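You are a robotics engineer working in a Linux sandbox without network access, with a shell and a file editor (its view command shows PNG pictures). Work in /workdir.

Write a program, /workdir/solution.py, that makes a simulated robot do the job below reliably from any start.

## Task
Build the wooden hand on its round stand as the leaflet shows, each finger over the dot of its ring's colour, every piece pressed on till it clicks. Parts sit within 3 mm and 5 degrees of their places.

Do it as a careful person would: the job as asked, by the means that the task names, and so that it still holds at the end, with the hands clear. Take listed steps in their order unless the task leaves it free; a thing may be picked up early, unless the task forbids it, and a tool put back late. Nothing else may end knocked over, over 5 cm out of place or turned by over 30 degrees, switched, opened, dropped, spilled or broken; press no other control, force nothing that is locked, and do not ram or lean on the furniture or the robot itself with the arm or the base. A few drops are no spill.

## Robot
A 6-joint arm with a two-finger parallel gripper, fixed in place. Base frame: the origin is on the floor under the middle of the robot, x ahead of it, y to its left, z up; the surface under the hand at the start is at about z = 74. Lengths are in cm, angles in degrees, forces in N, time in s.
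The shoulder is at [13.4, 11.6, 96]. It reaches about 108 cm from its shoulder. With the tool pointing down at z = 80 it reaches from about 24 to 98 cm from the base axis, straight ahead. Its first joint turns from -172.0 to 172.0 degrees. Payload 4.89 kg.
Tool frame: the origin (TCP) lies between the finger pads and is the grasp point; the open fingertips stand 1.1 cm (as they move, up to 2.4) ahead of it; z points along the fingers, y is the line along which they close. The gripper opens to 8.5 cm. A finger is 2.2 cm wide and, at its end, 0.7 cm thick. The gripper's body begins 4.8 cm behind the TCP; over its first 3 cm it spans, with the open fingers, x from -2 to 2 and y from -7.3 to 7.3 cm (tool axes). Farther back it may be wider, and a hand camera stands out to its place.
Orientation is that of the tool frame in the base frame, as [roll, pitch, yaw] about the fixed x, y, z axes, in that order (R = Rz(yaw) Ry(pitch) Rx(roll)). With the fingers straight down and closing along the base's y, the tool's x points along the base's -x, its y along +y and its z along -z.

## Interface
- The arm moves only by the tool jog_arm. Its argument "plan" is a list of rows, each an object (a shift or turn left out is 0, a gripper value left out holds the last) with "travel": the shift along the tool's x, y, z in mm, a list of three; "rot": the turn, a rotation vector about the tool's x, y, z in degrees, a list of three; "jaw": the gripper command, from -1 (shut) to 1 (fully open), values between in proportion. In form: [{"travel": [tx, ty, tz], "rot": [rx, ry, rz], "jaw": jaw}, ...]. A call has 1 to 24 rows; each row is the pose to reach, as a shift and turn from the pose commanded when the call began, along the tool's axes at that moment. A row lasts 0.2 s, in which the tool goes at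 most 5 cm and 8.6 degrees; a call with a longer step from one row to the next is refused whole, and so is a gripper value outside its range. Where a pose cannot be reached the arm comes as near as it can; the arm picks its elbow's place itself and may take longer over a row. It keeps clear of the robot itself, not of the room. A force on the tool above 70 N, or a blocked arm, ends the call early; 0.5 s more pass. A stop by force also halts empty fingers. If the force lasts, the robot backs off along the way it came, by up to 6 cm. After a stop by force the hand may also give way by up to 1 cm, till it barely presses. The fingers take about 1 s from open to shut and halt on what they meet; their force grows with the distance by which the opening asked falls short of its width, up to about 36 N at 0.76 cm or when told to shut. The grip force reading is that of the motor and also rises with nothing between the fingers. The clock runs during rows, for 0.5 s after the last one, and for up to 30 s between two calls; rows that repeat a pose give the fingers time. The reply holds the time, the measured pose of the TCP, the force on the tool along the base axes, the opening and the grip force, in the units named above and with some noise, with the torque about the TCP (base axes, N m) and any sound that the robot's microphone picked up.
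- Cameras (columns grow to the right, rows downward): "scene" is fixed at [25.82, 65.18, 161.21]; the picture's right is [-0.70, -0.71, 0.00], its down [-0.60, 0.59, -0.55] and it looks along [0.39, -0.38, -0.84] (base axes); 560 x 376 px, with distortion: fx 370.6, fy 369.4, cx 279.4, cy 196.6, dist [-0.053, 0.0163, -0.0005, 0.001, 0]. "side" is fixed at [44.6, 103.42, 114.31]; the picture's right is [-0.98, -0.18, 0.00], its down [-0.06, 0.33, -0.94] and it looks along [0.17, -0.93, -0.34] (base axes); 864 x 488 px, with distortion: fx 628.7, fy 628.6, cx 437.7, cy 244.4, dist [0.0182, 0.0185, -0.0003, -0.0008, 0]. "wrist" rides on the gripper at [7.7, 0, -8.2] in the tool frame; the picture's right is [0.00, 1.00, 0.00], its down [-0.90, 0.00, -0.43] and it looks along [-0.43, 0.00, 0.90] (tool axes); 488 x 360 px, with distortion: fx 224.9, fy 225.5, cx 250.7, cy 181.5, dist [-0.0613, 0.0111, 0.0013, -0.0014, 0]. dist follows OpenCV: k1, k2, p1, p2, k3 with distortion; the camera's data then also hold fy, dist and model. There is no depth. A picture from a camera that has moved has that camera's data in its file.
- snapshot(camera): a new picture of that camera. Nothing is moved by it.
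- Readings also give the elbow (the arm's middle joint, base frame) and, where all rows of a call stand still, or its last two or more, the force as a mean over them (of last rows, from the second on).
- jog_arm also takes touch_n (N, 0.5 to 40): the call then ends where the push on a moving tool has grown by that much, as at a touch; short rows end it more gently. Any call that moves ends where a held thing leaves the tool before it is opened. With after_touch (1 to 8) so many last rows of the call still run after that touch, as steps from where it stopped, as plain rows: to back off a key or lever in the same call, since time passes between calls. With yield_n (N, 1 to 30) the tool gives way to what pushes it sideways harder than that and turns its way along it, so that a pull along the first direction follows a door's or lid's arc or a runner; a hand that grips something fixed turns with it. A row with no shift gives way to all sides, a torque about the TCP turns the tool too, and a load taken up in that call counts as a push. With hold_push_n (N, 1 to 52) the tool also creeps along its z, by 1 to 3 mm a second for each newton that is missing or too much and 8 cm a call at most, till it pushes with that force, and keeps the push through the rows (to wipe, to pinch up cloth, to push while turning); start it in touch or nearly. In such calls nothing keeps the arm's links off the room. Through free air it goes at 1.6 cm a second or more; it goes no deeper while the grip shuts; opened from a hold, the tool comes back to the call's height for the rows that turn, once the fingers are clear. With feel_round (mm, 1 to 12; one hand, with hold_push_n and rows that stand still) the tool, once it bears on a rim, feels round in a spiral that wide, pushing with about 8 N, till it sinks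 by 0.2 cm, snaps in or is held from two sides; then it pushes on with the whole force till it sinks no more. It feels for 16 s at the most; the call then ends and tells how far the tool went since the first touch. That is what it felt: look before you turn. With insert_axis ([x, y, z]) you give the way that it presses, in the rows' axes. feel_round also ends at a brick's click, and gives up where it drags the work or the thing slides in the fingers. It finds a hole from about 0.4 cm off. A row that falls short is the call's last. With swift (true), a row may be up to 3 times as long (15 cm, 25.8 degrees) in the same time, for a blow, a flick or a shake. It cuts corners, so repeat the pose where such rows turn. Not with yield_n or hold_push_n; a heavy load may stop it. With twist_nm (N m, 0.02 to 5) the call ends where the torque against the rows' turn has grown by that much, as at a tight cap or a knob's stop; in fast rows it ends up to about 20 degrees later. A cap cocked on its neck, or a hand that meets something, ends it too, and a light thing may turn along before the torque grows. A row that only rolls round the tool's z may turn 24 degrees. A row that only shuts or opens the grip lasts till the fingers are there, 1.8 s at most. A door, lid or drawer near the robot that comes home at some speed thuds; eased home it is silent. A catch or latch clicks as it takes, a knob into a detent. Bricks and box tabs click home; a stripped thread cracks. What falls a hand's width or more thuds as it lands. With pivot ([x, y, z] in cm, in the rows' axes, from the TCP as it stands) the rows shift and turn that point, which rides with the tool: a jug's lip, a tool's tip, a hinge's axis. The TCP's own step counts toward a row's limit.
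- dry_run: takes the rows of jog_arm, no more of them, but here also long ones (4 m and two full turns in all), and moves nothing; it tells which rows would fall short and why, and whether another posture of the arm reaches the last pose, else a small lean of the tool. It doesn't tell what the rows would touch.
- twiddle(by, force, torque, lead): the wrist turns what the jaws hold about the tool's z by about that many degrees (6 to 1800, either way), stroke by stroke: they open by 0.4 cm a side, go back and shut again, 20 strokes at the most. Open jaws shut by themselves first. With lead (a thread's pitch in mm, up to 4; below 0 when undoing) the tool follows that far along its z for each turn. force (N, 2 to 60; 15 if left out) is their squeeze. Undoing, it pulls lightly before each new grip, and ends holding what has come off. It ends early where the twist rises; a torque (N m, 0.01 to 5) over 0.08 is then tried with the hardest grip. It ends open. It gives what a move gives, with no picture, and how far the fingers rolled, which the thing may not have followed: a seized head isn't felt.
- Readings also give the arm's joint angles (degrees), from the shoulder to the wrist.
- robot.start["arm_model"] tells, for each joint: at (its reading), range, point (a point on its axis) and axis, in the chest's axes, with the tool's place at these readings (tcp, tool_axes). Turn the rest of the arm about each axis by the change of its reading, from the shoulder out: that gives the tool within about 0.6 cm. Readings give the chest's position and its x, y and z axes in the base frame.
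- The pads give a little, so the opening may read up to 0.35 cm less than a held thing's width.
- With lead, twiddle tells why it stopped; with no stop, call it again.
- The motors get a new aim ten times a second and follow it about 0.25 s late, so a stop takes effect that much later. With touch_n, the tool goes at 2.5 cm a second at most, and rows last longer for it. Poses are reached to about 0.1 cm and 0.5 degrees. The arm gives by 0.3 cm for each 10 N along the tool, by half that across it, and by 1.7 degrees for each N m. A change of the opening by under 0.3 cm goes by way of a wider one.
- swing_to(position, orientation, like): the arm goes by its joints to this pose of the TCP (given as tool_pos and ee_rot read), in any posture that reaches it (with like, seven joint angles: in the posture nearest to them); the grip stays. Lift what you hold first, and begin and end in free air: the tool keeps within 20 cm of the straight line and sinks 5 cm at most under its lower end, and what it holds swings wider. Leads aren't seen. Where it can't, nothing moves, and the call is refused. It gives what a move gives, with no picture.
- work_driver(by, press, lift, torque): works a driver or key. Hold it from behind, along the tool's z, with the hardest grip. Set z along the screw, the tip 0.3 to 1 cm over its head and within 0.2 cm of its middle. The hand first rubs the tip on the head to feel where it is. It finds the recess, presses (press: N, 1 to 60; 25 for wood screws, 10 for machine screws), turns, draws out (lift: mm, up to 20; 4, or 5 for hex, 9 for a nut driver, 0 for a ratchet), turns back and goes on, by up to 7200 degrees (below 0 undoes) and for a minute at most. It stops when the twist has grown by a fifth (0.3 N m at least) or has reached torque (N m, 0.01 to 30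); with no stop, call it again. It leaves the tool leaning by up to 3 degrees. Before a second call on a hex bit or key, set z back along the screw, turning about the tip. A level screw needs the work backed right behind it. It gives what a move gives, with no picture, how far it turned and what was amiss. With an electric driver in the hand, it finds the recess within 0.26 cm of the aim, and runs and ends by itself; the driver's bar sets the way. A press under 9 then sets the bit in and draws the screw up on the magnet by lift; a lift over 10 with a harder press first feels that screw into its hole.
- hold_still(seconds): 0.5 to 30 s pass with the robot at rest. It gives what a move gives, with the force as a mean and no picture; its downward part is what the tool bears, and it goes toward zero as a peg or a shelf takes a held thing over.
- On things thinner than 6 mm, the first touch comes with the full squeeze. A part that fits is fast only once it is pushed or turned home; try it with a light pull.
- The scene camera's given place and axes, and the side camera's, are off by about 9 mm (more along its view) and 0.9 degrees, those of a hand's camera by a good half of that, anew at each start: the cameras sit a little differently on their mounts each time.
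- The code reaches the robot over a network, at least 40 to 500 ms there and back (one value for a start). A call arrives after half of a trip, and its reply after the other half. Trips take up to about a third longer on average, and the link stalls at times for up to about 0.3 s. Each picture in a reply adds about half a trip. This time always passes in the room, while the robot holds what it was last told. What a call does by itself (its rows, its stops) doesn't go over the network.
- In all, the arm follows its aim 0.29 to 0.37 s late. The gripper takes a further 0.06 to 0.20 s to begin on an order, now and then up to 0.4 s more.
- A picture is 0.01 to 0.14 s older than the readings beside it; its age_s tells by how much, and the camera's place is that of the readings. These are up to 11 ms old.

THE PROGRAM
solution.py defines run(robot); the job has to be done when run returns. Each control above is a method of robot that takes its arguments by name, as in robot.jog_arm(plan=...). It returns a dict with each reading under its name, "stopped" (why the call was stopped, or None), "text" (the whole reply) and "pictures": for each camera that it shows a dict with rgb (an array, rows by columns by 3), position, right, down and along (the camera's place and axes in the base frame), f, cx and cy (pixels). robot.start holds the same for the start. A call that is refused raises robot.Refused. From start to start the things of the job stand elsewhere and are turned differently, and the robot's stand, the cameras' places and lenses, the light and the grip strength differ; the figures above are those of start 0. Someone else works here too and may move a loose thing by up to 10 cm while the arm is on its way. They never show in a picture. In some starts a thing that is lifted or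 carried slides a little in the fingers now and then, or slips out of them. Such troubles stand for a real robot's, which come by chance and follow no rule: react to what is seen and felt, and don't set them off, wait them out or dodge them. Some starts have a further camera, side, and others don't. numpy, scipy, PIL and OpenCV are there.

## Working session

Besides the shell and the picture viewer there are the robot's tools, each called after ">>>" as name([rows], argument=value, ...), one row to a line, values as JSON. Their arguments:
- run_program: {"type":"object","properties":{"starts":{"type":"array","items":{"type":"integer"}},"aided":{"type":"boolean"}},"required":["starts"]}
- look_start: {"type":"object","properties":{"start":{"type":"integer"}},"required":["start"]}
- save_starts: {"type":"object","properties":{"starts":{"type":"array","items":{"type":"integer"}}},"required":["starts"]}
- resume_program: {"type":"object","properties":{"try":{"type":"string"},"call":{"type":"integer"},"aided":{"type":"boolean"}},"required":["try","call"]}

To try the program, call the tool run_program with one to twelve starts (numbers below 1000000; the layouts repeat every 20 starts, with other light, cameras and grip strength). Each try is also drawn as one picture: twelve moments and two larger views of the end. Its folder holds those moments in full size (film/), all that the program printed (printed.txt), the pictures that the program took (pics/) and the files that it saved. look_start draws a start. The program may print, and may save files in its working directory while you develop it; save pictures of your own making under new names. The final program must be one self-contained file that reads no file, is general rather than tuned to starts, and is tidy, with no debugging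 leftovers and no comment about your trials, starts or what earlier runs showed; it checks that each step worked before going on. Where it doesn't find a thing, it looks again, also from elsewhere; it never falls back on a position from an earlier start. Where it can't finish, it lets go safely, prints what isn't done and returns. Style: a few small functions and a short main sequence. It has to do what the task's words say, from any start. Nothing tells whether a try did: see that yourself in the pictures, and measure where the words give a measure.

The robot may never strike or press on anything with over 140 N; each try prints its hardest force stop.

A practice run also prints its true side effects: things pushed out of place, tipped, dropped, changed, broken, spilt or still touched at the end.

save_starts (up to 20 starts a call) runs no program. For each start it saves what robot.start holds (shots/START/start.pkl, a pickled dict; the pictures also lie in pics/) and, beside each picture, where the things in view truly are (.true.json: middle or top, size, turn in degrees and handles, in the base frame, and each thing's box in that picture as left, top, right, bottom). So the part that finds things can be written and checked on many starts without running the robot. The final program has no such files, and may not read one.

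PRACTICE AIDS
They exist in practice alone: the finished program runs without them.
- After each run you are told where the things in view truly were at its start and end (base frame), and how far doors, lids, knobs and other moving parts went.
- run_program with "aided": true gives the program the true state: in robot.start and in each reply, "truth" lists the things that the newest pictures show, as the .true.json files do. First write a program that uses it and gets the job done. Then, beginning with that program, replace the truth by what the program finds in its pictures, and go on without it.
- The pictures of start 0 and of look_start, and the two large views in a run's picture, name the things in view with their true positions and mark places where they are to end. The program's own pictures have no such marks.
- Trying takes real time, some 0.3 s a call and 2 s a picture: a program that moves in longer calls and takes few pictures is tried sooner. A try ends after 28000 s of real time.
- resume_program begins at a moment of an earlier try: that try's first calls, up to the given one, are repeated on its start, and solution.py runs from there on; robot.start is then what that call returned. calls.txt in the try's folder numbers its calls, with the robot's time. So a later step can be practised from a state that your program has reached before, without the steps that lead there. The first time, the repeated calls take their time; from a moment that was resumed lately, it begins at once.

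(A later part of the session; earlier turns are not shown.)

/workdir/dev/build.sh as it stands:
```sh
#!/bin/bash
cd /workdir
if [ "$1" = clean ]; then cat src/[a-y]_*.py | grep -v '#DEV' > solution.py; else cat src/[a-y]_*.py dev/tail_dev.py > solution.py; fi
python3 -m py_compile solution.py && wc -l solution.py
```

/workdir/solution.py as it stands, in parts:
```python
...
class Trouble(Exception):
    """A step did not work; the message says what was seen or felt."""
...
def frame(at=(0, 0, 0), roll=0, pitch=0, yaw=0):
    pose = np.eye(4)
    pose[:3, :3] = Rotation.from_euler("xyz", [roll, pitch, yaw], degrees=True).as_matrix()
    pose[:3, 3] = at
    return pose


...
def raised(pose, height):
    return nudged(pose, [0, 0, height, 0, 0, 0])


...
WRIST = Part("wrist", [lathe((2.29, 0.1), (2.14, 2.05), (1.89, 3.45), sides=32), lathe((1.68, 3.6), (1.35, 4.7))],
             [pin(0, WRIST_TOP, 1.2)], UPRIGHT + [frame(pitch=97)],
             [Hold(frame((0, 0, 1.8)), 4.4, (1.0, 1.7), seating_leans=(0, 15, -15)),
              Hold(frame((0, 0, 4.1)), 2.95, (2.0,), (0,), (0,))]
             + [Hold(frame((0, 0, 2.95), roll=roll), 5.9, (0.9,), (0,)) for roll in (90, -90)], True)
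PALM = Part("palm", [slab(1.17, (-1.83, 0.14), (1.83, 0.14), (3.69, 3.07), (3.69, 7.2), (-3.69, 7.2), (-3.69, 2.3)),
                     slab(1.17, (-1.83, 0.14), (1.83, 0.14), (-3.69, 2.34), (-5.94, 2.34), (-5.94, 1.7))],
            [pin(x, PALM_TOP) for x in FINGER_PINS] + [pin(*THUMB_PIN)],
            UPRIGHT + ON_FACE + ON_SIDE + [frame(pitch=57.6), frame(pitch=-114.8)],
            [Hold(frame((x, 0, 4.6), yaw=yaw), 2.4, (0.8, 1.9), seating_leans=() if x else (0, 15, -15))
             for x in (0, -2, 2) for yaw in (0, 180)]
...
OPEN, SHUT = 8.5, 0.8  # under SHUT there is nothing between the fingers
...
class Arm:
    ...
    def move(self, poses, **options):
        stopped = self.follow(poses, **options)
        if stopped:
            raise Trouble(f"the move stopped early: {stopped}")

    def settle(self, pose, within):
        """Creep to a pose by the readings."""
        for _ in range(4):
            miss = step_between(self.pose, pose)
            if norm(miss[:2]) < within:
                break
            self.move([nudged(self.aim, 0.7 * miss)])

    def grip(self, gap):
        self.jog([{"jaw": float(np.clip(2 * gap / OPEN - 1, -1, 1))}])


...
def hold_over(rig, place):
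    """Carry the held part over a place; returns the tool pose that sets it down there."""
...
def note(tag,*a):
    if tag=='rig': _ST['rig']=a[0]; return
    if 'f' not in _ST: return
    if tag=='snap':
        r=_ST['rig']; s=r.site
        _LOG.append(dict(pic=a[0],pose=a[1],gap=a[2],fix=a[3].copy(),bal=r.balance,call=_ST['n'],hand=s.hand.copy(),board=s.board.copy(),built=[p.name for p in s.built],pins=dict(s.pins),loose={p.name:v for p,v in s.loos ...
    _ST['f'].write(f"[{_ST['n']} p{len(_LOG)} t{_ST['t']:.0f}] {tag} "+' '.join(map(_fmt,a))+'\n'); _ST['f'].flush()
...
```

```bash
cd /workdir; sed -n 1,45p runs/034_start336/notes.txt | cut -c1-190; echo; grep -E "PRINT|TESTDROP|heard|gripped|twist" runs/034_start338/notes.txt | cut -c1-160 | head -14
```

```text
[3 p1 t6] board [64.21,36.63,74.0,0.0,0.0,0.2] [0.99 1.   0.92]
[18 p8 t48] calibrated 0.91 [59.95,36.51,76.67,0.0,-0.0,-89.8] [-0.36,0.41,-0.21,-0.2,-0.1,0.3]
[32 p15 t86] surveyed hand 0.96 [59.96,36.52,76.66,0.0,-0.0,-89.8]
[32 p15 t86] seen black-ringed finger 0.96 [56.45,51.51,74.81,0.0,0.0,-3.7]
[32 p15 t86] seen green-ringed finger 0.95 [56.45,22.5,74.83,-0.0,0.0,5.5]
[32 p15 t86] seen red-ringed finger 0.93 [62.95,15.5,74.8,-0.0,-0.0,-0.9]
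[32 p15 t86] seen wrist 0.93 [44.6,43.65,74.01,0.0,0.0,2.4]
[32 p15 t86] seen thumb 0.92 [65.75,58.83,74.88,-0.0,0.0,-172.9]
[32 p15 t86] seen blue-ringed finger 0.92 [41.97,38.26,73.98,0.0,0.0,1.4]
[32 p15 t86] seen palm 0.91 [72.45,22.1,74.81,-0.0,0.0,126.3]
[38 p18 t122] seen blue-ringed finger 0.94 [41.99,38.25,74.0,-0.0,-0.0,9.5]
[38 p18 t122] seen wrist 0.93 [44.62,43.63,74.05,0.0,0.0,6.5]
[38 p18 t122] seen black-ringed finger 0.92 [56.45,51.51,74.82,0.0,-0.0,-3.0]
[38 p18 t122] seen thumb 0.73 [65.74,58.84,74.83,-0.0,-0.0,-172.9]
[38 p18 t122] seen green-ringed finger 0.64 [56.44,22.59,74.85,-0.0,0.0,7.1]
[38 p18 t122] chose wrist seat 0 0 1.00 [44.62,43.63,76.85,180.0,-0.0,-134.8]
[43 p19 t142] gripped 4.48 [-0.7,0.3,3.1] [-0.0,0.07,0.15,0.1,0.1,-0.0]
[46 p20 t147] in hand 0.82 [-0.01,0.0,0.01,0.1,0.6,0.0]
[49 p21 t153] in hand 0.78 [-0.01,-0.03,0.06,-0.0,0.6,0.0]
[51 p22 t156] track 0.99
[52 p22 t160] settled [0.0,0.02,2.81,0.3,0.1,0.2]
[53 p22 t164]    > jog_arm ['heard: snap'] stopped in row 13: the force on the tool changed by as much as was asked; the commanded pose now lies on the row's line, as far along as the [59.96
[53 p22 t164] touched 1 [0.0,-2.4,-2.4] [-0.01,-0.01,-0.07,0.1,0.2,0.2] [59.97,36.54,79.68,179.9,1.2,-179.7]
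[63 p25 t185] inspected wrist 0.73 [-0.0,-0.01,0.02,-0.0,-0.0,1.7] [59.95,36.53,76.67,0.0,-0.0,-89.8]
[63 p25 t185] twist 0
[69 p28 t198] seen green-ringed finger 0.94 [56.47,22.5,74.8,0.0,0.0,4.1]
[69 p28 t198] seen red-ringed finger 0.92 [62.95,15.52,74.79,-0.0,-0.0,0.2]
[69 p28 t198] seen palm 0.89 [72.45,22.12,74.82,-0.0,0.0,126.2]
[69 p28 t198] chose palm seat 0 0 0.25 [72.45,22.12,80.22,-180.0,-0.0,-53.8]
[77 p29 t225] gripped 2.42 [-0.8,0.3,0.8] [0.08,-0.01,0.07,0.3,-0.2,0.1]
[80 p30 t230] in hand 0.94 [-0.02,0.01,-0.03,-0.1,0.4,0.1]
[83 p31 t241] in hand 0.89 [0.01,-0.07,0.04,-0.2,-0.3,-0.2]
[86 p31 t247] TESTDROP palm 3.08
[87 p31 t249]    > jog_arm ['heard: snap'] None [60.15, 36.64, 89.88] 2.42
[88 p31 t251]    > jog_arm ['heard: pop'] None [59.99, 36.63, 94.11] 2.42
[90 p32 t253] in hand 0.81 [0.08,-0.0,2.94,0.5,0.3,-0.1]
[92 p33 t255] track 0.96
[94 p33 t260] settled [-0.0,-0.02,2.8,0.1,0.0,0.1]
[95 p33 t263]    > jog_arm [] stopped in row 9: the force on the tool changed by as much as was asked; the commanded pose now lies on the row's line, as far along as the  [59.9, 36.58, 91.09
[95 p33 t263] touched 1 [0.5,0.0,0.4] [-0.09,0.03,1.3,0.2,0.0,0.1] [59.99,36.55,89.79,179.8,0.5,90.1]
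[96 p33 t267]    > jog_arm ['heard: snap'] stopped in row 10: it sank and bears again, or is held from two sides; the commanded pose is now the measured one [59.97, 36.63, 89.89] 2.42
[96 p33 t267] felt 2 [0.0,-0.1,0.9] [59.97,36.63,89.89,179.3,0.4,90.1]
[105 p36 t287] inspected palm 0.83 [0.01,0.01,-0.03,0.0,-0.0,-0.0] [59.95,36.53,76.66,0.0,-0.0,-90.0]
[105 p36 t287] dots {'red': -2.85, 'black': -0.95, 'green': 0.95, 'blue': 2.85} 0.91
[105 p36 t287] twist 0.01

[43 p19 t131] gripped 4.47 [-0.7,-0.3,0.0] [0.02,-0.0,0.09,-0.0,0.1,-0.1]
[54 p22 t154]    > jog_arm ['heard: snap'] stopped in row 14: the force on the tool changed by as much as was asked; the commanded pose now lies on the row's li
[64 p25 t174] twist 0
[77 p29 t207] gripped 2.39 [-0.1,0.5,1.2] [0.0,0.0,0.1,-0.2,-0.2,-0.1]
[86 p31 t224] TESTDROP palm 2.40
[87 p31 t225]    > jog_arm ['heard: snap'] None [64.96, 36.56, 89.13] 2.4
[88 p31 t227]    > jog_arm ['heard: pop'] None [65.12, 36.58, 93.48] 2.4
[96 p33 t241]    > jog_arm ['heard: snap'] stopped in row 10: it sank and bears again, or is held from two sides; the commanded pose is now the measured one [64
[106 p36 t260] twist 0.05
[118 p40 t290] gripped 1.52 [-0.7,0.4,0.2] [-0.0,0.04,-0.04,-0.4,-0.2,0.2]
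[126 p42 t306] TESTDROP black-ringed finger 2.26
[138 p44 t326]    > jog_arm ['heard: snap'] stopped in row 14: the force on the tool changed by as much as was asked; the commanded pose now lies on the row's l
[148 p47 t346] twist 0
[161 p51 t378] gripped 1.48 [0.0,-0.4,0.6] [0.01,-0.02,-0.03,-0.1,0.2,-0.0]
```

```bash
cd /workdir; for s in 335 336 338 339; do echo == $s; grep -E "PRINT|TESTDROP|heard|inspected" runs/034_start$s/notes.txt | cut -c1-72 | awk '{$1="";$2="";$3=""; print}' | tr -s ' ' | cut -c1-42 | tr '\n' '|' ; echo; done
```

```text
== 335
 TESTDROP wrist 4.87| PRINT wrist: test drop| > jog_arm ['heard: snap'] stopped in row | inspected wrist 0.79 [0.0,-0.0,-0.01,-0.0| TESTDROP palm 3.79| > jog_arm ['heard: snap'] stopped in row | inspected palm 0.81 [0.01,0.01,-0.07,0.0,| TESTDROP black-ringed finger 2.34| > jog_arm ['heard: snap'] stopped in row | inspected black-ringed finger 0.95 [0.0,-| TESTDROP green-ringed finger 4.35| PRINT green-ringed finger: it met somethi| > jog_arm ['heard: thud'] stopped in row | PRINT green-ringed finger: the move stopp| PRINT green-ringed finger: it slipped out| > jog_arm ['heard: snap'] stopped in row | inspected green-ringed finger 0.90 [-0.01| TESTDROP red-ringed finger 2.51| > jog_arm ['heard: snap'] stopped in row | inspected red-ringed finger 0.97 [-0.0,0.| TESTDROP blue-ringed finger 5.38| PRINT blue-ringed finger: test drop| > jog_arm ['heard: snap'] stopped in row | inspected blue-ringed finger 0.95 [-0.0,-| > jog_arm ['heard: thud'] None [69.99, 42| TESTDROP thumb 3.87| PRINT thumb: test drop| > jog_arm ['heard: snap'] stopped in row | inspected thumb 0.92 [-0.0,-0.0,0.11,0.0,| PRINT The hand is built: every part has c|
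== 336
 > jog_arm ['heard: snap'] stopped in row | inspected wrist 0.73 [-0.0,-0.01,0.02,-0.| TESTDROP palm 3.08| > jog_arm ['heard: snap'] None [60.15, 36| > jog_arm ['heard: pop'] None [59.99, 36.| > jog_arm ['heard: snap'] stopped in row | inspected palm 0.83 [0.01,0.01,-0.03,0.0,| > jog_arm ['heard: snap'] stopped in row | inspected black-ringed finger 0.95 [0.0,-| TESTDROP green-ringed finger 7.94| PRINT green-ringed finger: test drop| > jog_arm ['heard: snap'] stopped in row | inspected green-ringed finger 0.88 [-0.01| > jog_arm ['heard: thud'] None [59.99, 39| TESTDROP red-ringed finger 9.29| PRINT red-ringed finger: test drop| > jog_arm ['heard: snap'] stopped in row | inspected red-ringed finger 0.95 [0.0,0.0| TESTDROP blue-ringed finger 7.88| PRINT blue-ringed finger: test drop| > jog_arm ['heard: snap'] stopped in row | inspected blue-ringed finger 0.92 [-0.0,-| > jog_arm ['heard: thud'] None [60.11, 42| TESTDROP thumb 2.40| PRINT thumb: test drop| PRINT thumb: the fingers shut to 0.0 cm o| > jog_arm ['heard: snap'] stopped in row | inspected thumb 0.93 [-0.0,-0.0,0.11,0.0,| PRINT The hand is built: every part has c|
== 338
 > jog_arm ['heard: snap'] stopped in row | inspected wrist 0.73 [-0.0,-0.0,0.0,-0.0,| TESTDROP palm 2.40| > jog_arm ['heard: snap'] None [64.96, 36| > jog_arm ['heard: pop'] None [65.12, 36.| > jog_arm ['heard: snap'] stopped in row | inspected palm 0.82 [0.01,0.01,-0.04,0.0,| TESTDROP black-ringed finger 2.26| > jog_arm ['heard: snap'] stopped in row | inspected black-ringed finger 0.95 [0.0,-| > jog_arm ['heard: snap'] stopped in row | inspected green-ringed finger 0.89 [-0.0,| > jog_arm ['heard: snap'] stopped in row | inspected red-ringed finger 0.96 [0.0,0.0| > jog_arm ['heard: snap'] stopped in row | inspected blue-ringed finger 0.93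 [0.0,-0| > jog_arm ['heard: thud'] None [65.17, 42| TESTDROP thumb 1.62| PRINT thumb: test drop| > jog_arm ['heard: snap'] stopped in row | inspected thumb 0.92 [0.0,-0.0,0.13,0.0,0| PRINT The hand is built: every part has c|
== 339
 > jog_arm ['heard: snap'] stopped in row | inspected wrist 0.79 [0.0,-0.01,0.0,0.0,0| TESTDROP palm 2.50| > jog_arm ['heard: snap'] stopped in row | inspected palm 0.82 [0.01,0.01,-0.05,0.0,| TESTDROP black-ringed finger 1.84| > jog_arm ['heard: snap'] stopped in row | inspected black-ringed finger 0.96 [-0.0,| TESTDROP green-ringed finger 6.73| PRINT green-ringed finger: test drop| > jog_arm ['heard: snap'] stopped in row | inspected green-ringed finger 0.89 [-0.01| TESTDROP red-ringed finger 3.12| > jog_arm ['heard: snap'] stopped in row | inspected red-ringed finger 0.96 [0.0,0.0| TESTDROP blue-ringed finger 3.80| PRINT blue-ringed finger: test drop| > jog_arm ['heard: snap'] stopped in row | inspected blue-ringed finger 0.93 [-0.0,-| > jog_arm ['heard: snap'] stopped in row | inspected thumb 0.92 [0.0,0.0,0.11,0.0,0.| > jog_arm ['heard: pop'] None [55.07, 37.| > jog_arm ['heard: snap'] stopped in row | inspected thumb 0.93 [-0.0,0.0,0.09,-0.0,| PRINT The hand is built: every part has c|
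```

```bash
cd /workdir; cat src/a_geo.py src/b_parts.py
```

```text
"""Build the wooden hand on its round stand.

Lengths are in cm and angles in degrees. A pose is a 4x4 matrix in the base frame.
A part's own frame sits at the mouth of its hole, z up, with the thumb's side at -x.
"""
from copy import copy
from dataclasses import dataclass
from functools import lru_cache
from itertools import permutations, product

import cv2
import numpy as np
from numpy.linalg import inv, norm
from scipy import ndimage
from scipy.spatial import ConvexHull, cKDTree
from scipy.spatial.transform import Rotation


class Trouble(Exception):
    """A step did not work; the message says what was seen or felt."""


class Lost(Exception):
    """Something that is needed was searched for in vain."""


# ---------------------------------------------------------------- geometry

UP = np.array([0, 0, 1])


def frame(at=(0, 0, 0), roll=0, pitch=0, yaw=0):
    pose = np.eye(4)
    pose[:3, :3] = Rotation.from_euler("xyz", [roll, pitch, yaw], degrees=True).as_matrix()
    pose[:3, 3] = at
    return pose


def apply(pose, points):
    return np.asarray(points) @ pose[:3, :3].T + pose[:3, 3]


def placed(pose, pieces):
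    return [apply(pose, piece) for piece in pieces]


def nudged(pose, step):
    """The pose shifted by step[:3] and turned about its origin by step[3:] (radians)."""
    out = pose.copy()
    out[:3, :3] = cv2.Rodrigues(np.array(step[3:], float))[0] @ pose[:3, :3]
    out[:3, 3] += step[:3]
    return out


def turned(pose, turn, about):
    """The pose turned by a rotation vector about one of its own points."""
    out = nudged(pose, [0, 0, 0, *turn])
    return nudged(out, [*(apply(pose, about) - apply(out, about)), 0, 0, 0])


def step_between(a, b):
    return np.r_[b[:3, 3] - a[:3, 3], Rotation.from_matrix(b[:3, :3] @ a[:3, :3].T).as_rotvec()]


def raised(pose, height):
    return nudged(pose, [0, 0, height, 0, 0, 0])


def heading(vector):
    return np.degrees(np.arctan2(vector[1], vector[0]))


def angle(a, b):
    return np.degrees(np.arctan2(norm(np.cross(a, b)), np.dot(a, b)))


def lathe(*profile, x=0.0, sides=24):
    turn = np.arange(sides) * 2 * np.pi / sides
    return np.vstack([np.c_[x + r * np.cos(turn), r * np.sin(turn), np.full(sides, z)] for r, z in profile])


def box(xs, ys, zs):
    return np.array(list(product(xs, ys, zs)), float)


def slab(half, *outline):
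    return np.array([(x, y, z) for x, z in outline for y in (-half, half)], float)


def skin(pieces, spacing):
    """Points all over the surface of some convex pieces."""
    points = list(pieces)
    for piece in pieces:
        ticks = [np.linspace(a, b, int((b - a) / spacing) + 2) for a, b in zip(piece.min(0), piece.max(0))]
        grid, faces = box(*ticks), ConvexHull(piece).equations
        depth = (grid @ faces[:, :3].T + faces[:, 3]).max(1)
        points.append(grid[(depth < 1e-6) & (depth > -0.8 * spacing)])
    return np.vstack(points)


# ---------------------------------------------------------------- the kit

TABLE_HEIGHT, BOARD_SIZE, BOARD_THICK = 74, np.array([30, 80]), 0.8
STAND_RADIUS, STAND_HEIGHT, WRIST_TOP, RING_TOP = 5.5, 1.8, 4.7, 1.08
PALM_TOP, FINGER_PINS, THUMB_PIN, DOT_HEIGHT = 7.2, (-2.85, -0.95, 0.95, 2.85), (-5.1, 2.3), 6.25
TINTS = {"red": (0.75, -0.12), "green": (-0.42, -0.42), "blue": (-0.12, 0.35), "black": (0.1, -0.06),
         "wood": (0.25, -0.3)}  # log(red / green), log(blue / green)
GROUND_TINTS = {"board": (-0.05, 0.07), "table": (0.06, -0.085)}
UPRIGHT, ON_SIDE, ON_FACE = [frame()], [frame(pitch=90)], [frame(roll=90), frame(roll=-90)]
ARCHED = [frame(roll=67, pitch=-60), frame(roll=-67, pitch=-60)]
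LEANS = (0, 15, -15, 30, -30, -45, -60, -70, -80, -90, -105, -120, -135, 90, 75, 105, 60, 120, 45, 135)
DEPTHS = (1.3, 1.8, 2.05, 2.25, 2.45)


@dataclass(eq=False)
class Hold:
    """A way to hold a part. The pads meet it at the origin of `grip` and close along its y."""
    grip: np.ndarray
    width: float
    depths: tuple  # how far ahead of the TCP the pads may meet it
    leans: tuple = LEANS  # of the tool about the closing line, from straight down the grip's z
    seating_leans: tuple = ()  # those with which the part may be pressed on


@dataclass(eq=False)
class Part:
    """Convex pieces of wood and of trim (rings, pins), the ways it can rest and the ways to hold it."""
    name: str
    wood: list
    trim: list
    rests: list = ()
    holds: list = ()
    round: bool = False
    colour: str = "wood"

    def __post_init__(self):
        self.points = skin(self.wood + self.trim, 0.25)
        self.middle = skin(self.wood, 0.25).mean(0)


def resting(part, attitude, spot):
    """The pose of a part that rests in this attitude with its middle over a spot."""
    foot = [*apply(attitude, part.middle)[:2], apply(attitude, part.points)[:, 2].min()]
    return frame(np.subtract(spot, foot)) @ attitude


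def pin(x, z, length=1.0):
    return lathe((0.25, z), (0.25, z + length), x=x, sides=8)


def finger(colour, length):
    low, high, top = 0.39 * length, 0.68 * length, length + 0.15
    wood = [lathe((0.77, RING_TOP), (0.77, low - 0.05)), lathe((0.7, low + 0.35), (0.7, high - 0.05)),
            lathe((0.63, high + 0.35), (0.63, top - 0.75), (0.5, top - 0.3), (0.28, top - 0.08), (0.05, top))]
    holds = [Hold(frame((0, 0, 3)), 1.5, DEPTHS, seating_leans=(0,)),
             Hold(frame((0, 0, 1.2)), 1.55, DEPTHS[1:]), Hold(frame((0, 0, length - 1.1)), 1.3, DEPTHS[1:])]
    holds += [Hold(frame((x, 0, top / 2), roll=roll), top, (0.8, 1.1, 1.35), (0,))
              for x in (0, 0.3, -0.3, 0.6, -0.6) for roll in (90, -90)]
    return Part(f"{colour}-ringed finger", wood, [lathe((0.8, 0), (0.8, RING_TOP))],
                UPRIGHT + ON_SIDE, holds, True, colour)


STAND = Part("stand", [lathe((5.5, -0.4), (5.45, -0.3), sides=64)], [lathe((5.5, -1.8), (5.5, 0)), pin(0, 0, 1.2)])
WRIST = Part("wrist", [lathe((2.29, 0.1), (2.14, 2.05), (1.89, 3.45), sides=32), lathe((1.68, 3.6), (1.35, 4.7))],
             [pin(0, WRIST_TOP, 1.2)], UPRIGHT + [frame(pitch=97)],
             [Hold(frame((0, 0, 1.8)), 4.4, (1.0, 1.7), seating_leans=(0, 15, -15)),
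              Hold(frame((0, 0, 4.1)), 2.95, (2.0,), (0,), (0,))]
             + [Hold(frame((0, 0, 2.95), roll=roll), 5.9, (0.9,), (0,)) for roll in (90, -90)], True)
PALM = Part("palm", [slab(1.17, (-1.83, 0.14), (1.83, 0.14), (3.69, 3.07), (3.69, 7.2), (-3.69, 7.2), (-3.69, 2.3)),
                     slab(1.17, (-1.83, 0.14), (1.83, 0.14), (-3.69, 2.34), (-5.94, 2.34), (-5.94, 1.7))],
            [pin(x, PALM_TOP) for x in FINGER_PINS] + [pin(*THUMB_PIN)],
            UPRIGHT + ON_FACE + ON_SIDE + [frame(pitch=57.6), frame(pitch=-114.8)],
            [Hold(frame((x, 0, 4.6), yaw=yaw), 2.4, (0.8, 1.9), seating_leans=() if x else (0, 15, -15))
             for x in (0, -2, 2) for yaw in (0, 180)]
            + [Hold(frame((0, 0, 5.2), yaw=yaw), 7.4, (0.7, 1.0, 1.3)) for yaw in (90, -90)])
THUMB_TIP = lathe((0.82, 0.3), (0.81, 1.89), (0.72, 2.49), (0.46, 2.93), (0.05, 3.09))
THUMB = Part("thumb", [lathe((0.86, 0.08), (0.9, 2.12)), apply(frame((0, 0, 2.5), pitch=-27.5), THUMB_TIP)],
             [], UPRIGHT + ON_FACE + ARCHED,
             [Hold(frame((-0.5, 0, 2.3)), 1.75, (1.3,), (20, 10, 30, 0, -15, -30, -60), (20, 10, 30)),
              Hold(frame((-0.5, 0, 2.3), yaw=180), 1.75, (1.3,), (-35, -15, 0, 15, 30, -60), (-35,))]
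             + [Hold(frame((0, 0, 1.3), yaw=yaw), 1.75, DEPTHS[1:], (-55, -62, *LEANS[7:]))
                for yaw in (90, -90, 27, -27)]
             + [Hold(frame((-0.7, 0, 3.85), pitch=-27.5) @ frame(yaw=yaw), 1.65, DEPTHS[1:])
                for yaw in (90, -90, 27, -27)])
FINGERS = [finger("black", 7.5), finger("green", 6.9), finger("red", 6.6), finger("blue", 5.3)]
LEAFLET_ORDER = [WRIST, PALM, *FINGERS, THUMB]
```

```bash
cd /workdir; cat > dev/x_home.py <<'E'

_rng=np.random.default_rng(); _drops={}; _press=put_on
def put_on(rig, seat, opening):
    if _drops.get(rig.part,0)<1 and rig.part in (PALM, WRIST):
        _drops[rig.part]=1; arm=rig.arm; place=rig.site.hand @ seat @ frame(yaw=_rng.choice([0,4,-7])); tool=hold_over(rig, place)
        h=_rng.uniform(2.2,3.1); arm.move([raised(tool,h)]); arm.settle(raised(tool,h),0.04)
        arm.grip(min(OPEN,arm.gap+1.5)); note('TESTDROP',rig.part.name,h,place); arm.move([raised(arm.aim,7)]); arm.grip(0); arm.aim=arm.pose
        if arm.gap<SHUT: raise Trouble('test drop')
    _press(rig, seat, opening)
E
dev/build.sh; cat dev/x_home.py >> solution.py; python3 -m py_compile solution.py
```

```text
1283 solution.py
```

>>> run_program(starts=[340,341,342,343])

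```text
start 340: the program ran to its end; ended at 794 s after 367 calls; force stops 0; side effects: none; picture: runs/035_start340/film.png
truly, at the start (base frame, cm): wooden wrist middle [53.5, 51.7, 77.4], turned 52.0 degrees; wooden palm middle [76.3, 20.6, 78.9], turned 84.0 degrees; black-ringed finger middle [61.5, 46.5, 78.5], turned -90.0 degrees; green-ringed finger middle [61.5, 17.5, 78.2], turned -90.0 degrees; red-ringed finger middle [68.0, 10.5, 78.1], turned -90.0 degrees; blue-ringed finger middle [62.5, 55.7, 77.4], turned -41.0 degrees; wooden thumb middle [81.0, 30.9, 77.4], turned -96.0 degrees; round hand stand middle [65.0, 31.5, 76.3], turned -90.0 degrees; wooden hand drawing board middle [70.0, 31.5, 74.9], turned -90.0 degrees; wooden hand leaflet middle [97.0, 31.5, 87.3], turned -90.0 degrees
truly, at the end (base frame, cm): wooden wrist middle [65.0, 31.5, 79.6], turned 16.0 degrees; wooden palm middle [65.0, 32.6, 85.4], turned -90.0 degrees; black-ringed finger middle [65.0, 32.4, 92.3], turned 134.0 degrees; green-ringed finger middle [65.0, 30.5, 92.0], turned 165.0 degrees; red-ringed finger middle [65.0, 34.3, 91.8], turned 165.0 degrees; blue-ringed finger middle [64.9, 28.6, 91.2], turned -176.0 degrees; wooden thumb middle [65.0, 37.1, 86.4], turned -92.0 degrees; round hand stand middle [65.0, 31.5, 76.3], turned -90.0 degrees; wooden hand drawing board middle [70.0, 31.5, 74.9], turned -90.0 degrees
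wrist: test drop
palm: test drop
built 7 cpu 74

start 341: the program ran to its end; ended at 1012 s after 463 calls; force stops 0; side effects: none; picture: runs/035_start341/film.png
truly, at the start (base frame, cm): wooden wrist middle [74.5, 58.7, 77.7], turned 135.0 degrees; wooden palm middle [77.9, 35.3, 78.9], turned -128.0 degrees; black-ringed finger middle [61.5, 56.5, 78.5], turned -90.0 degrees; green-ringed finger middle [61.5, 27.5, 78.2], turned -90.0 degrees; red-ringed finger middle [68.0, 20.5, 78.1], turned -90.0 degrees; blue-ringed finger middle [73.0, 43.1, 77.4], turned -88.0 degrees; wooden thumb middle [81.4, 50.4, 77.4], turned -103.0 degrees
truly, at the end (base frame, cm): wooden wrist middle [65.0, 41.5, 79.6], turned 54.0 degrees; wooden palm middle [65.0, 42.6, 85.4], turned -90.0 degrees; black-ringed finger middle [65.0, 42.4, 92.3], turned 135.0 degrees; green-ringed finger middle [65.0, 40.5, 92.0], turned 150.0 degrees; red-ringed finger middle [65.0, 44.3, 91.8], turned 165.0 degrees; blue-ringed finger middle [65.0, 38.6, 91.2], turned 1.0 degrees; wooden thumb middle [65.0, 47.0, 86.4], turned -88.0 degrees; round hand stand middle [65.0, 41.5, 76.3], turned -90.0 degrees; wooden hand drawing board middle [70.0, 41.5, 74.9], turned -90.0 degrees
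wrist: test drop
palm: test drop
blue-ringed finger: it met something well above its pin
built 7 cpu 95

start 342: the program ran to its end; ended at 782 s after 362 calls; force stops 0; side effects: none; picture: runs/035_start342/film.png
truly, at the start (base frame, cm): wooden wrist middle [79.4, 35.6, 77.7], turned -73.0 degrees; wooden palm middle [51.0, 25.5, 78.1], turned 68.0 degrees; black-ringed finger middle [61.5, 51.5, 78.5], turned -90.0 degrees; green-ringed finger middle [61.5, 22.5, 78.2], turned -90.0 degrees; red-ringed finger middle [68.0, 15.5, 78.1], turned -90.0 degrees; blue-ringed finger middle [70.7, 47.8, 77.4], turned -126.0 degrees; wooden thumb middle [73.6, 35.0, 77.4], turned 176.0 degrees
truly, at the end (base frame, cm): wooden wrist middle [65.0, 36.5, 79.6], turned -93.0 degrees; wooden palm middle [65.0, 37.7, 85.4], turned -90.0 degrees; black-ringed finger middle [65.0, 37.5, 92.3], turned 135.0 degrees; green-ringed finger middle [65.0, 35.6, 92.0], turned 164.0 degrees; red-ringed finger middle [65.0, 39.4, 91.8], turned 165.0 degrees; blue-ringed finger middle [65.0, 33.7, 91.2], turned 130.0 degrees; wooden thumb middle [65.0, 42.1, 86.4], turned -89.0 degrees; round hand stand middle [65.0, 36.5, 76.3], turned -90.0 degrees; wooden hand drawing board middle [70.0, 36.5, 74.9], turned -90.0 degrees
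wrist: test drop
palm: test drop
built 7 cpu 79

start 343: the program ran to its end; ended at 802 s after 341 calls; force stops 0; side effects: none; picture: runs/035_start343/film.png
truly, at the start (base frame, cm): wooden wrist middle [60.0, 24.9, 76.9], turned -24.0 degrees; wooden palm middle [60.6, -3.6, 78.1], turned 0.0 degrees; black-ringed finger middle [71.5, 26.5, 78.5], turned -90.0 degrees; green-ringed finger middle [71.5, -2.5, 78.2], turned -90.0 degrees; red-ringed finger middle [78.0, -9.5, 78.1], turned -90.0 degrees; blue-ringed finger middle [68.7, 41.9, 77.4], turned -103.0 degrees; wooden thumb middle [59.0, 12.7, 76.6], turned 29.0 degrees; round hand stand middle [75.0, 11.5, 76.3], turned -90.0 degrees; wooden hand drawing board middle [80.0, 11.5, 74.9], turned -90.0 degrees
truly, at the end (base frame, cm): wooden wrist middle [75.0, 11.5, 79.6], turned -77.0 degrees; wooden palm middle [75.0, 12.7, 85.4], turned -90.0 degrees; black-ringed finger middle [75.0, 12.5, 92.3], turned 165.0 degrees; green-ringed finger middle [75.0, 10.6, 92.0], turned -180.0 degrees; red-ringed finger middle [75.0, 14.4, 91.8], turned -180.0 degrees; blue-ringed finger middle [75.0, 8.7, 91.2], turned 136.0 degrees; wooden thumb middle [75.0, 17.1, 86.4], turned -89.0 degrees; round hand stand middle [75.0, 11.5, 76.3], turned -90.0 degrees; wooden hand drawing board middle [80.0, 11.5, 74.9], turned -90.0 degrees
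wrist: test drop
palm: test drop
built 7 cpu 75
```

```bash
cd /workdir; for s in 340 341 342 343; do echo == $s; grep -E "PRINT|TESTDROP|heard|inspected|twist|eased" runs/035_start$s/notes.txt | awk '{$1="";$2="";$3=""; print}' | tr -s ' ' | cut -c1-48 | head -16| tr '\n' '|' ; echo; echo snaps $(grep -o snap runs/035_start$s/notes.txt | wc -l) pops $(grep -o "pop" runs/035_start$s/notes.txt | wc -l); done; grep -n -B12 -A25 "well above" runs/035_start341/notes.txt | cut -c1-200
```

```text
== 340
 TESTDROP wrist 2.49 [65.02,31.51,76.67,-0.0,-0.| PRINT wrist: test drop| > jog_arm ['heard: snap'] stopped in row 10: it| inspected wrist 0.76 [-0.0,0.0,0.03,-0.0,0.0,0.| twist 0| TESTDROP palm 2.66 [65.01,31.51,81.37,0.0,-0.0,| PRINT palm: test drop| > jog_arm ['heard: snap'] None [65.0, 31.51, 86| > jog_arm ['heard: pop'] None [64.99, 31.55, 88| > jog_arm ['heard: snap'] stopped in row 8: it | inspected palm 0.83 [0.0,0.01,-0.02,0.0,-0.0,-0| twist -0.51| > jog_arm ['heard: snap'] stopped in row 10: it| inspected black-ringed finger 0.96 [-0.01,0.0,0| twist 0| > jog_arm ['heard: snap'] stopped in row 10: it|
snaps 8 pops 1
== 341
 TESTDROP wrist 2.59 [65.03,41.5,76.67,-0.0,-0.0| PRINT wrist: test drop| > jog_arm ['heard: snap'] stopped in row 7: it | inspected wrist 0.78 [0.0,-0.01,0.02,0.0,0.0,-1| twist 0| TESTDROP palm 2.66 [65.02,41.47,81.36,0.0,-0.0,| PRINT palm: test drop| > jog_arm ['heard: snap'] None [64.96, 41.42, 8| > jog_arm ['heard: pop'] None [64.93, 41.45, 88| > jog_arm ['heard: snap'] stopped in row 9: it | inspected palm 0.79 [0.01,0.0,-0.04,0.0,-0.0,0.| twist -0.64| > jog_arm ['heard: snap'] stopped in row 10: it| inspected black-ringed finger 0.93 [-0.0,-0.01,| twist 0| > jog_arm ['heard: snap'] stopped in row 9: it |
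snaps 9 pops 2
== 342
 TESTDROP wrist 2.84 [64.95,36.49,76.66,-0.0,-0.| PRINT wrist: test drop| > jog_arm ['heard: snap'] stopped in row 9: it | inspected wrist 0.80 [0.01,-0.01,0.01,0.0,0.0,0| twist 0| TESTDROP palm 2.84 [64.95,36.53,81.36,0.0,-0.0,| PRINT palm: test drop| > jog_arm ['heard: snap'] None [64.98, 36.56, 8| > jog_arm ['heard: pop, pop'] None [65.05, 36.4| > jog_arm ['heard: snap'] stopped in row 9: the| > jog_arm ['heard: snap'] stopped in row 10: it| inspected palm 0.80 [0.01,0.0,-0.08,0.0,-0.0,-0| twist -0.22| > jog_arm ['heard: snap'] stopped in row 14: th| inspected black-ringed finger 0.95 [0.0,-0.01,0| twist 0|
snaps 9 pops 2
== 343
 TESTDROP wrist 2.83 [74.93,11.47,76.65,0.0,-0.0| PRINT wrist: test drop| > jog_arm ['heard: snap'] stopped in row 8: it | inspected wrist 0.78 [0.01,-0.01,0.0,0.0,0.0,-1| twist 0| TESTDROP palm 3.02 [74.95,11.48,81.35,0.0,0.0,-| PRINT palm: test drop| > jog_arm ['heard: snap'] None [74.97, 11.47, 8| > jog_arm ['heard: pop'] None [75.0, 11.44, 88.| > jog_arm ['heard: snap'] stopped in row 10: it| inspected palm 0.81 [0.0,-0.0,-0.02,0.0,0.0,-0.| twist -0.42| > jog_arm ['heard: snap'] stopped in row 14: th| inspected black-ringed finger 0.92 [0.01,-0.0,-| twist 0| > jog_arm ['heard: snap'] stopped in row 13: th|
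snaps 8 pops 1
132-[282 p88 t616] felt 5 [1.3,-0.6,0.6] [65.0,44.32,92.89,-179.6,0.3,89.4]
133-[292 p91 t634] inspected red-ringed finger 0.94 [-0.0,0.0,-0.01,0.0,0.0,0.7] [65.04,41.47,76.65,0.0,0.0,-90.7]
134-[292 p91 t634] twist 0
135-[299 p94 t646] seen blue-ringed finger 0.96 [73.09,43.09,74.83,-0.0,0.0,-0.8]
136-[299 p94 t646] seen thumb 0.94 [81.4,49.85,74.87,-0.0,0.0,-103.8]
137-[299 p94 t646] chose blue-ringed finger seat 0 0 1.00 [73.1,43.45,79.85,170.0,0.0,-0.7]
138-[306 p95 t668] gripped 1.45 [-0.7,1.5,1.3] [-0.07,0.0,0.06,0.3,-0.2,0.3]
139-[309 p96 t672] in hand 0.56 [-0.1,-0.15,0.58,0.1,-5.1,-0.0]
140-[313 p97 t684] in hand 0.58 [-0.08,0.02,0.34,-0.1,-2.3,-0.0]
141-[315 p98 t686] track 0.87
142-[316 p98 t689]    > jog_arm [] stopped in row 2: the force on the tool changed by as much as was asked; the commanded pose now lies on the row's line, as far along as the  [65.09, 38.58, 99.9] 1.4
143-[316 p98 t689] touched 5 [-0.2,-0.3,0.1] [-0.04,0.11,5.32,0.1,-0.0,-0.0] [65.13,38.47,94.58,179.9,-7.6,89.3]
144:[316 p98 t689] PRINT blue-ringed finger: it met something well above its pin
145-[319 p99 t693] in hand 0.57 [-0.01,-0.01,-0.06,0.1,-0.1,0.0]
146-[322 p100 t700] in hand 0.54 [-0.01,-0.01,-0.05,0.1,-0.3,0.0]
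147-[325 p100 t713]    > jog_arm [] stopped in row 22: the force on the tool changed by as much as was asked; the commanded pose now lies on the row's line, as far along as the [49.71, 41.64, 79.13] 1
148-[325 p100 t713] put down [-0.2,-0.1,-0.5] [-0.04,-0.05,-0.87,-0.0,0.2,0.1]
149-[343 p107 t753] surveyed hand 0.62 [65.04,41.46,76.66,0.0,0.0,-90.9]
150-[343 p107 t753] seen blue-ringed finger 0.89 [49.34,41.29,73.98,0.0,0.0,6.8]
151-[343 p107 t753] seen thumb 0.83 [81.31,49.82,74.94,0.0,0.0,-101.2]
152-[349 p110 t777] seen blue-ringed finger 0.95 [49.3,41.16,73.99,0.0,-0.0,1.6]
153-[349 p110 t777] chose blue-ringed finger seat 0 0 1.00 [49.3,41.16,78.29,180.0,0.0,-135.9]
154-[355 p111 t792] gripped 1.56 [-0.9,0.0,-0.7] [0.01,-0.02,0.01,-0.3,0.0,-0.0]
155-[358 p112 t797] in hand 0.59 [0.01,-0.06,-0.05,-0.0,-0.5,-0.0]
156-[360 p113 t802] in hand 0.76 [-0.06,-0.01,0.2,-0.0,2.0,-0.0]
157-[362 p114 t804] track 0.80
158-[367 p114 t814] settled [-0.01,0.02,2.83,-0.1,0.1,0.1]
159-[368 p114 t817]    > jog_arm [] stopped in row 13: the force on the tool changed by as much as was asked; the commanded pose now lies on the row's line, as far along as the [65.04, 38.67, 93.19] 1
160-[368 p114 t817] touched 5 [-0.8,-0.4,-1.3] [-0.02,-0.03,0.18,-0.0,0.1,0.1] [65.06,38.7,93.01,-179.9,1.3,89.1]
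161-[369 p114 t819]    > jog_arm ['heard: snap'] stopped in row 7: it sank and bears again, or is held from two sides; the commanded pose is now the measured one [65.0, 38.64, 92.82] 1.56
162-[369 p114 t819] felt 6 [-0.5,0.5,0.5] [65.0,38.64,92.82,-179.9,1.4,89.2]
163-[379 p117 t838] inspected blue-ringed finger 0.92 [0.0,-0.01,0.01,0.0,0.0,-2.3] [65.06,41.45,76.66,0.0,0.0,-90.5]
164-[379 p117 t838] twist 0
165-[385 p120 t852] seen thumb 0.92 [81.37,49.9,74.86,-0.0,0.0,-104.3]
166-[385 p120 t852] chose thumb upright 1 15 0.25 [81.41,50.06,78.42,180.0,15.0,-104.3]
167-[392 p121 t871] gripped 1.81 [-0.4,0.3,0.2] [0.05,0.01,-0.01,0.3,-0.2,0.0]
168-[395 p122 t876] in hand 0.70 [0.01,-0.03,-0.03,-0.0,0.2,-0.0]
169-[398 p123 t883] in hand 0.58 [-0.0,-0.03,0.03,0.1,0.7,-0.1]
```

```bash
cd /workdir; cat dev/lg.py; cat src/d_vision.py
```

```text
from off import *
PARTS={p.name:p for p in LEAFLET_ORDER}
def getlog(run):
    d=pickle.load(open(glob.glob(f'runs/{run}/log.pkl')[0],'rb')); return d['log']
def lview(e): return View(e['pic'],e['fix'].copy(),placed(e['pose'],gripper_fingers(e['gap'])+[box((-2.2, 2.2), (-7.3, 7.3), (-6, -4.8))]),e.get('bal',(1,1,1)))
def lsite(e):
    s=Site(e['board']); s.hand=e['hand'].copy(); s.built=[PARTS[n] for n in e['built']]; s.pins=e['pins']; s.loose={PARTS[n]:v for n,v in e['loose'].items()}; return s
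def annotated(e,scale=1.0):
    v=lview(e); s=lsite(e); im=cv2.resize(v.rgb[...,::-1].clip(0,255).astype(np.uint8),None,fx=scale,fy=scale,interpolation=cv2.INTER_CUBIC)
    c,_=cv2.findContours((cv2.resize(v.clear,None,fx=scale,fy=scale)<0.5).astype(np.uint8),cv2.RETR_LIST,cv2.CHAIN_APPROX_NONE); cv2.drawContours(im,c,-1,(0,255,255),1)
    sets=[(placed(s.hand,s.hand_pieces(s.built)+STAND.wood),(0,255,0))]+[(placed(T,p.wood),(255,255,0)) for p,T in s.loose.items()]
    if e['part']: sets.append((placed(e['pose']@e['held'],PARTS[e['part']].wood),(255,0,255)))
    for pieces,col in sets:
        try: uv=v.outline(pieces,3)[1]
        except Exception: continue
        for p in (uv+0.5)*scale-0.5: cv2.circle(im,(int(round(p[0])),int(round(p[1]))),0 if scale<1.5 else 1,col,-1)
    return im
if __name__=='__main__':
    L=getlog(sys.argv[1]); cols=int(sys.argv[2]); sc=float(sys.argv[3]); rest=sys.argv[4:]; crop=None
    if ',' in rest[0]: crop=[int(int(x)*sc) for x in rest[0].split(',')]; rest=rest[1:]
    ims=[annotated(L[int(k)-1],sc) for k in rest]
    if crop: ims=[i[crop[1]:crop[3],crop[0]:crop[2]].copy() for i in ims]
    for i,k in zip(ims,rest): cv2.putText(i,k,(5,18),0,0.6,(0,0,255),2)
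    mont(ims,'v/a.png',cols,1)
def lrig(run,k):
    d=pickle.load(open(f'runs/{run}/log.pkl','rb')); e=d['log'][k-1]
    class R: pass
    r=R(); r.start=dict(d['start']); r.start['pictures']={'wrist':d['log'][0]['pic']}
    rig=Rig(r); rig.mount=inv(d['log'][0]['pose'])@camera_pose(d['log'][0]['pic']); rig.site=lsite(e); rig.fix[:]=e['fix']; rig.arm.pose=rig.arm.aim=e['pose']; rig.arm.gap=e['gap']
    return rig,d['log']
# ---------------------------------------------------------------- pictures

def camera_pose(picture):
    pose = frame(picture["position"])
    pose[:3, :3] = Rotation.from_matrix(np.c_[picture["right"], picture["down"], picture["along"]]).as_matrix()
    return pose


def sample(image, pixels):
    pixels = pixels.astype(np.float32)
    return cv2.remap(image, pixels[..., 0], pixels[..., 1], cv2.INTER_LINEAR)


class View:
    """An undistorted, white-balanced picture. `fix` is the camera's mounting error, shared by all of its pictures."""

    def __init__(self, picture, fix, screens=(), balance=(1, 1, 1)):
        self.given, self.fix = camera_pose(picture), fix
        self.focal, self.centre = np.array([picture["f"], picture["fy"]]), np.array([picture["cx"], picture["cy"]])
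        lens = np.r_[np.c_[np.diag(self.focal), self.centre], [[0, 0, 1]]]
        size = picture["rgb"].shape[1::-1]
        maps = cv2.initUndistortRectifyMap(lens, np.array(picture["dist"], float), None, lens, size, cv2.CV_32FC1)
        raw = cv2.GaussianBlur(cv2.remap(picture["rgb"].astype(np.float32), *maps, cv2.INTER_CUBIC), (0, 0), 0.6)
        self.rgb, glare = raw.clip(0) * np.float32(balance), np.clip((raw[..., 0] - 220) / 20, 0, 1)
        r, g, b = cv2.split(self.rgb)
        self.tones = np.dstack([r - b, r - g, (r + g + b) / 6])
        self.blueness = np.log((b + 10) / (r + 10))
        tan = np.minimum(r - b, 2.8 * (g - b)) / (r + 12)
        self.wood = np.clip((tan - 0.29 + 0.09 * glare) / 0.08, 0.9 * glare - 1, 1)
        self.yellowness = (g - b) / np.maximum(r - b, 10)
        self.clear = np.pad(np.ones((size[1] - 6, size[0] - 6), np.float32), 3) * ~self.covered(screens)

    @property
    def pose(self):
        return self.given @ self.fix

    def project(self, points):
        seen = apply(inv(self.pose), points)
        return seen[..., :2] / np.maximum(seen[..., 2:], 0.5) * self.focal + self.centre

    def covered(self, pieces):
        mask = np.zeros(self.wood.shape, np.uint8)
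        for piece in pieces:
            cv2.fillConvexPoly(mask, cv2.convexHull(self.project(piece).round().astype(np.int32)), 1)
        return mask > 0

    def apart_from(self, stand, pieces=()):
        """This view with the stand's redder wood taken as background and some other pieces blanked out."""
        view, disc = copy(self), self.covered([] if stand is None else placed(stand, STAND.trim[:1]))
        bare = disc & (self.wood > 0.5) & (self.clear > 0)
        if bare.any():
            paler = (self.yellowness - np.percentile(self.yellowness[bare], 25) - 0.06) / 0.03
            near = ndimage.binary_dilation(disc, iterations=2)
            view.wood = np.where(near, np.clip(paler, -1, self.wood), self.wood).astype(np.float32)
        view.clear = self.clear * ~self.covered(pieces)
        return view

    def read(self, image, points):
        """The image's values at a grid of points in space; NaN where they are hidden or out of the picture."""
        pixels = self.project(points)
        return np.where(sample(self.clear, pixels) > 0.99, sample(image, pixels), np.nan)

    def outline(self, pieces, spacing=2.5):
        """The joint silhouette of convex pieces: points, their pixels, outward normals, and the share in sight."""
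        rows, hulls = [], []
        for index, piece in enumerate(pieces):
            pixels = self.project(piece)
            order = cv2.convexHull(pixels.astype(np.float32), returnPoints=False)[:, 0]
            loop = np.c_[piece, pixels][np.r_[order, order[0]]]
            edges = np.diff(loop, axis=0)
            lengths = norm(edges[:, 3:], axis=1) + 1e-9
            normals = edges[:, [4, 3]] * [1, -1] / lengths[:, None]
            ends = np.cumsum(lengths)
            along = np.linspace(0, ends[-1], int(np.clip(ends[-1] / spacing, 8, 300)), endpoint=False)
            k = np.searchsorted(ends, along)
            points = loop[k + 1] - edges[k] * ((ends[k] - along) / lengths[k])[:, None]
            rows.append(np.c_[points, normals[k], np.full(len(k), index)])
            hulls.append((normals, (normals * loop[1:, 3:]).sum(1)))
        rows = np.vstack(rows)
        for index, (normals, offsets) in enumerate(hulls):
            rows = rows[(rows[:, 7] == index) | (((rows[:, 3:5] + rows[:, 5:7]) @ normals.T - offsets).max(1) > 0.3)]
        shown = sample(self.clear, rows[None, :, 3:5])[0] > 0.99
        return rows[shown, :3], self.project(rows[shown, :3]), rows[shown, 5:7], shown.mean()

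    def edges(self, pixels, normals, reach):
        """How far along each normal the wood ends, and how clearly (0 to 1)."""
        steps = np.arange(-reach - 3, reach + 3.1, 0.5)
        lines = pixels[:, None] + normals[:, None] * steps[:, None]
        tones, wood = sample(self.tones, lines), np.cumsum(sample(self.wood, lines), axis=1)
        change = norm(tones[:, 6:-4] - tones[:, 4:-6], axis=2)
        drop = (2 * wood[:, 5:-5] - wood[:, :-10] - wood[:, 10:]) / 10
        steps = steps[5:-5]
        merit = np.sqrt(change) * np.clip(0.35 + drop, 0.05, 1) * np.exp(-0.5 * (steps / (reach + 1)) ** 2)
        best, rows = merit[:, 1:-1].argmax(1) + 1, np.arange(len(pixels))
        for _ in range(2):
            best = np.clip(best + change[rows[:, None], best[:, None] + [-1, 0, 1]].argmax(1) - 1, 1, len(steps) - 2)
        before, peak, after = (change[rows, best + k] for k in (-1, 0, 1))
        offset = steps[best] + np.clip(0.25 * (after - before) / (2 * peak - before - after + 1e-6), -0.5, 0.5)
        return offset, np.clip(peak / 8 - 0.25, 0, 1) * np.clip(0.5 + drop[rows, best], 0.1, 1)


def fit(pieces, pose, views, give, reaches=(6, 4, 3, 2, 2, 2)):
    """Pull a shape's outline onto the edges in the views; returns its pose and the share of outline that matches.

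    `give` holds the expected errors of the pose (3 shifts, 3 turns) and, if wanted, those of the camera's mounting.
    """
    give = np.r_[give * (6 if len(give) == 1 else 1), [1e-6] * 6][:12] * np.radians([57.3, 57.3, 57.3, 1, 1, 1] * 2)
    moved, match = np.zeros(12), 0.0
    for reach in reaches:
        rows, offsets, weights, shown = [], [], [], 0
        for view in views:
            points, pixels, normals, share = view.outline(placed(pose, pieces))
            shown += share
            if len(points):
                seen = apply(inv(view.pose), points)
                slope = np.c_[normals, -(normals * seen[:, :2]).sum(1) / seen[:, 2]] * view.focal[0] / seen[:, 2:]
                push = slope @ view.pose[:3, :3].T
                rows.append(np.c_[push, np.cross(points - pose[:3, 3], push), -slope, -np.cross(seen, slope)])
                offset, clarity = view.edges(pixels, normals, reach)
                offsets.append(offset)
                weights.append(clarity)
        if not rows:
            return pose, 0.0
        rows, offsets, clarity = np.vstack(rows), np.concatenate(offsets), np.concatenate(weights)
        step = np.zeros(12)
        for width in (reach / 2, reach / 3, reach / 4):
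            weight = clarity / (1 + ((offsets - rows @ step) / width) ** 2) / reach ** 2
            stiffness = rows.T * weight @ rows + np.diag(give ** -2.0)
            step = np.linalg.solve(stiffness, rows.T * weight @ offsets - moved / give ** 2)
        moved += step
        pose = nudged(pose, step[:6])
        views[0].fix[:] = views[0].fix @ nudged(np.eye(4), step[6:])
        match = np.mean(clarity * np.exp(-0.5 * (offsets - rows @ step) ** 2)) * min(1, 4 * shown / len(views))
    return pose, match


def tint_errors(views, pose, points, normals):
    """How far the colour at some points of a surface is from each known tint; all zero if they are out of sight."""
    points, normals, colours = apply(pose, points), normals @ pose[:3, :3].T, []
    for view in views:
        sight = view.pose[:3, 3] - points
        facing = (sight * normals).sum(1) > 0.3 * norm(sight, axis=1) * norm(normals, axis=1)
        shown = facing & np.isfinite(view.read(view.wood, points[None])[0])
        colours.extend(sample(view.rgb, view.project(points[None]))[0][shown])
    if len(colours) < 4:
        return dict.fromkeys(TINTS, 0)
    r, g, b = np.log(np.median(colours, axis=0).clip(0) + 10)
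    return {name: norm(np.subtract((r - g, b - g), tint)) for name, tint in TINTS.items()}


def fit_loose(part, pose, views):
    return fit(part.wood, pose, views, [1, 1, 0.5, 10, 10, 20], (8, 6, 4, 3, 2, 2))


def ring_agreement(part, pose, views):
    """From 0.4 to 1: how well a finger's ring and the wood above it have the colours that they should."""
    doubt = 0
    for colour, height in ((part.colour, 0.55), ("wood", 1.42)) if part in FINGERS else ():
        band = lathe((0.8, height - 0.07), (0.8, height + 0.07))
        errors = tint_errors(views, pose, band, band * [1, 1, 0])
        doubt += errors[colour] - min(errors.values())
    return max(0.4, 1 - 2 * doubt)


def fit_resting(part, pose, match, views):
    """The pose made exactly level if the views allow it, which makes its turn much more certain."""
    for rest in part.rests:
        up = pose[:3, :3] @ rest[2, :3]
        if angle(up, UP) < 10:
            level = turned(pose, np.cross(up, UP), part.middle)
            level, level_match = fit(part.wood, level, views, [0.3, 0.3, 0.3, 0.1, 0.1, 20], (4, 3, 2, 2, 2))
            if level_match > match - 0.08:
                return level
    return pose


def read_dots(views, palm):
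    """The finger pin that belongs to each ring colour, and by how much that reading beats the next best."""
    errors = []
    for x in FINGER_PINS:
        dot = box((x - 0.1, x + 0.1), (-1.2, 1.2), (DOT_HEIGHT - 0.1, DOT_HEIGHT + 0.1))
        errors.append(tint_errors(views, palm, dot, dot * [0, 1, 0]))
    best, second, *_ = sorted((sum(error[colour] for error, colour in zip(errors, order)), order)
                              for order in permutations(part.colour for part in FINGERS))
    return dict(zip(best[1], FINGER_PINS)), second[0] - best[0]
```

```bash
cd /workdir; python3 dev/lg.py 035_start341 3 3 180,130,320,330 96 97 98 99 112 113; grep -h "in hand" runs/03[045]_*/notes.txt | awk '{print $6}' | sort -n | awk '{a[NR]=$1} END{print NR, a[1],a[int(NR*.02)+1],a[int(NR*.05)],a[int(NR*.1)],a[int(NR*.25)],a[int(NR*.5)]}'
```

```text
403 0.01 0.44 0.52 0.57 0.66 0.74
```

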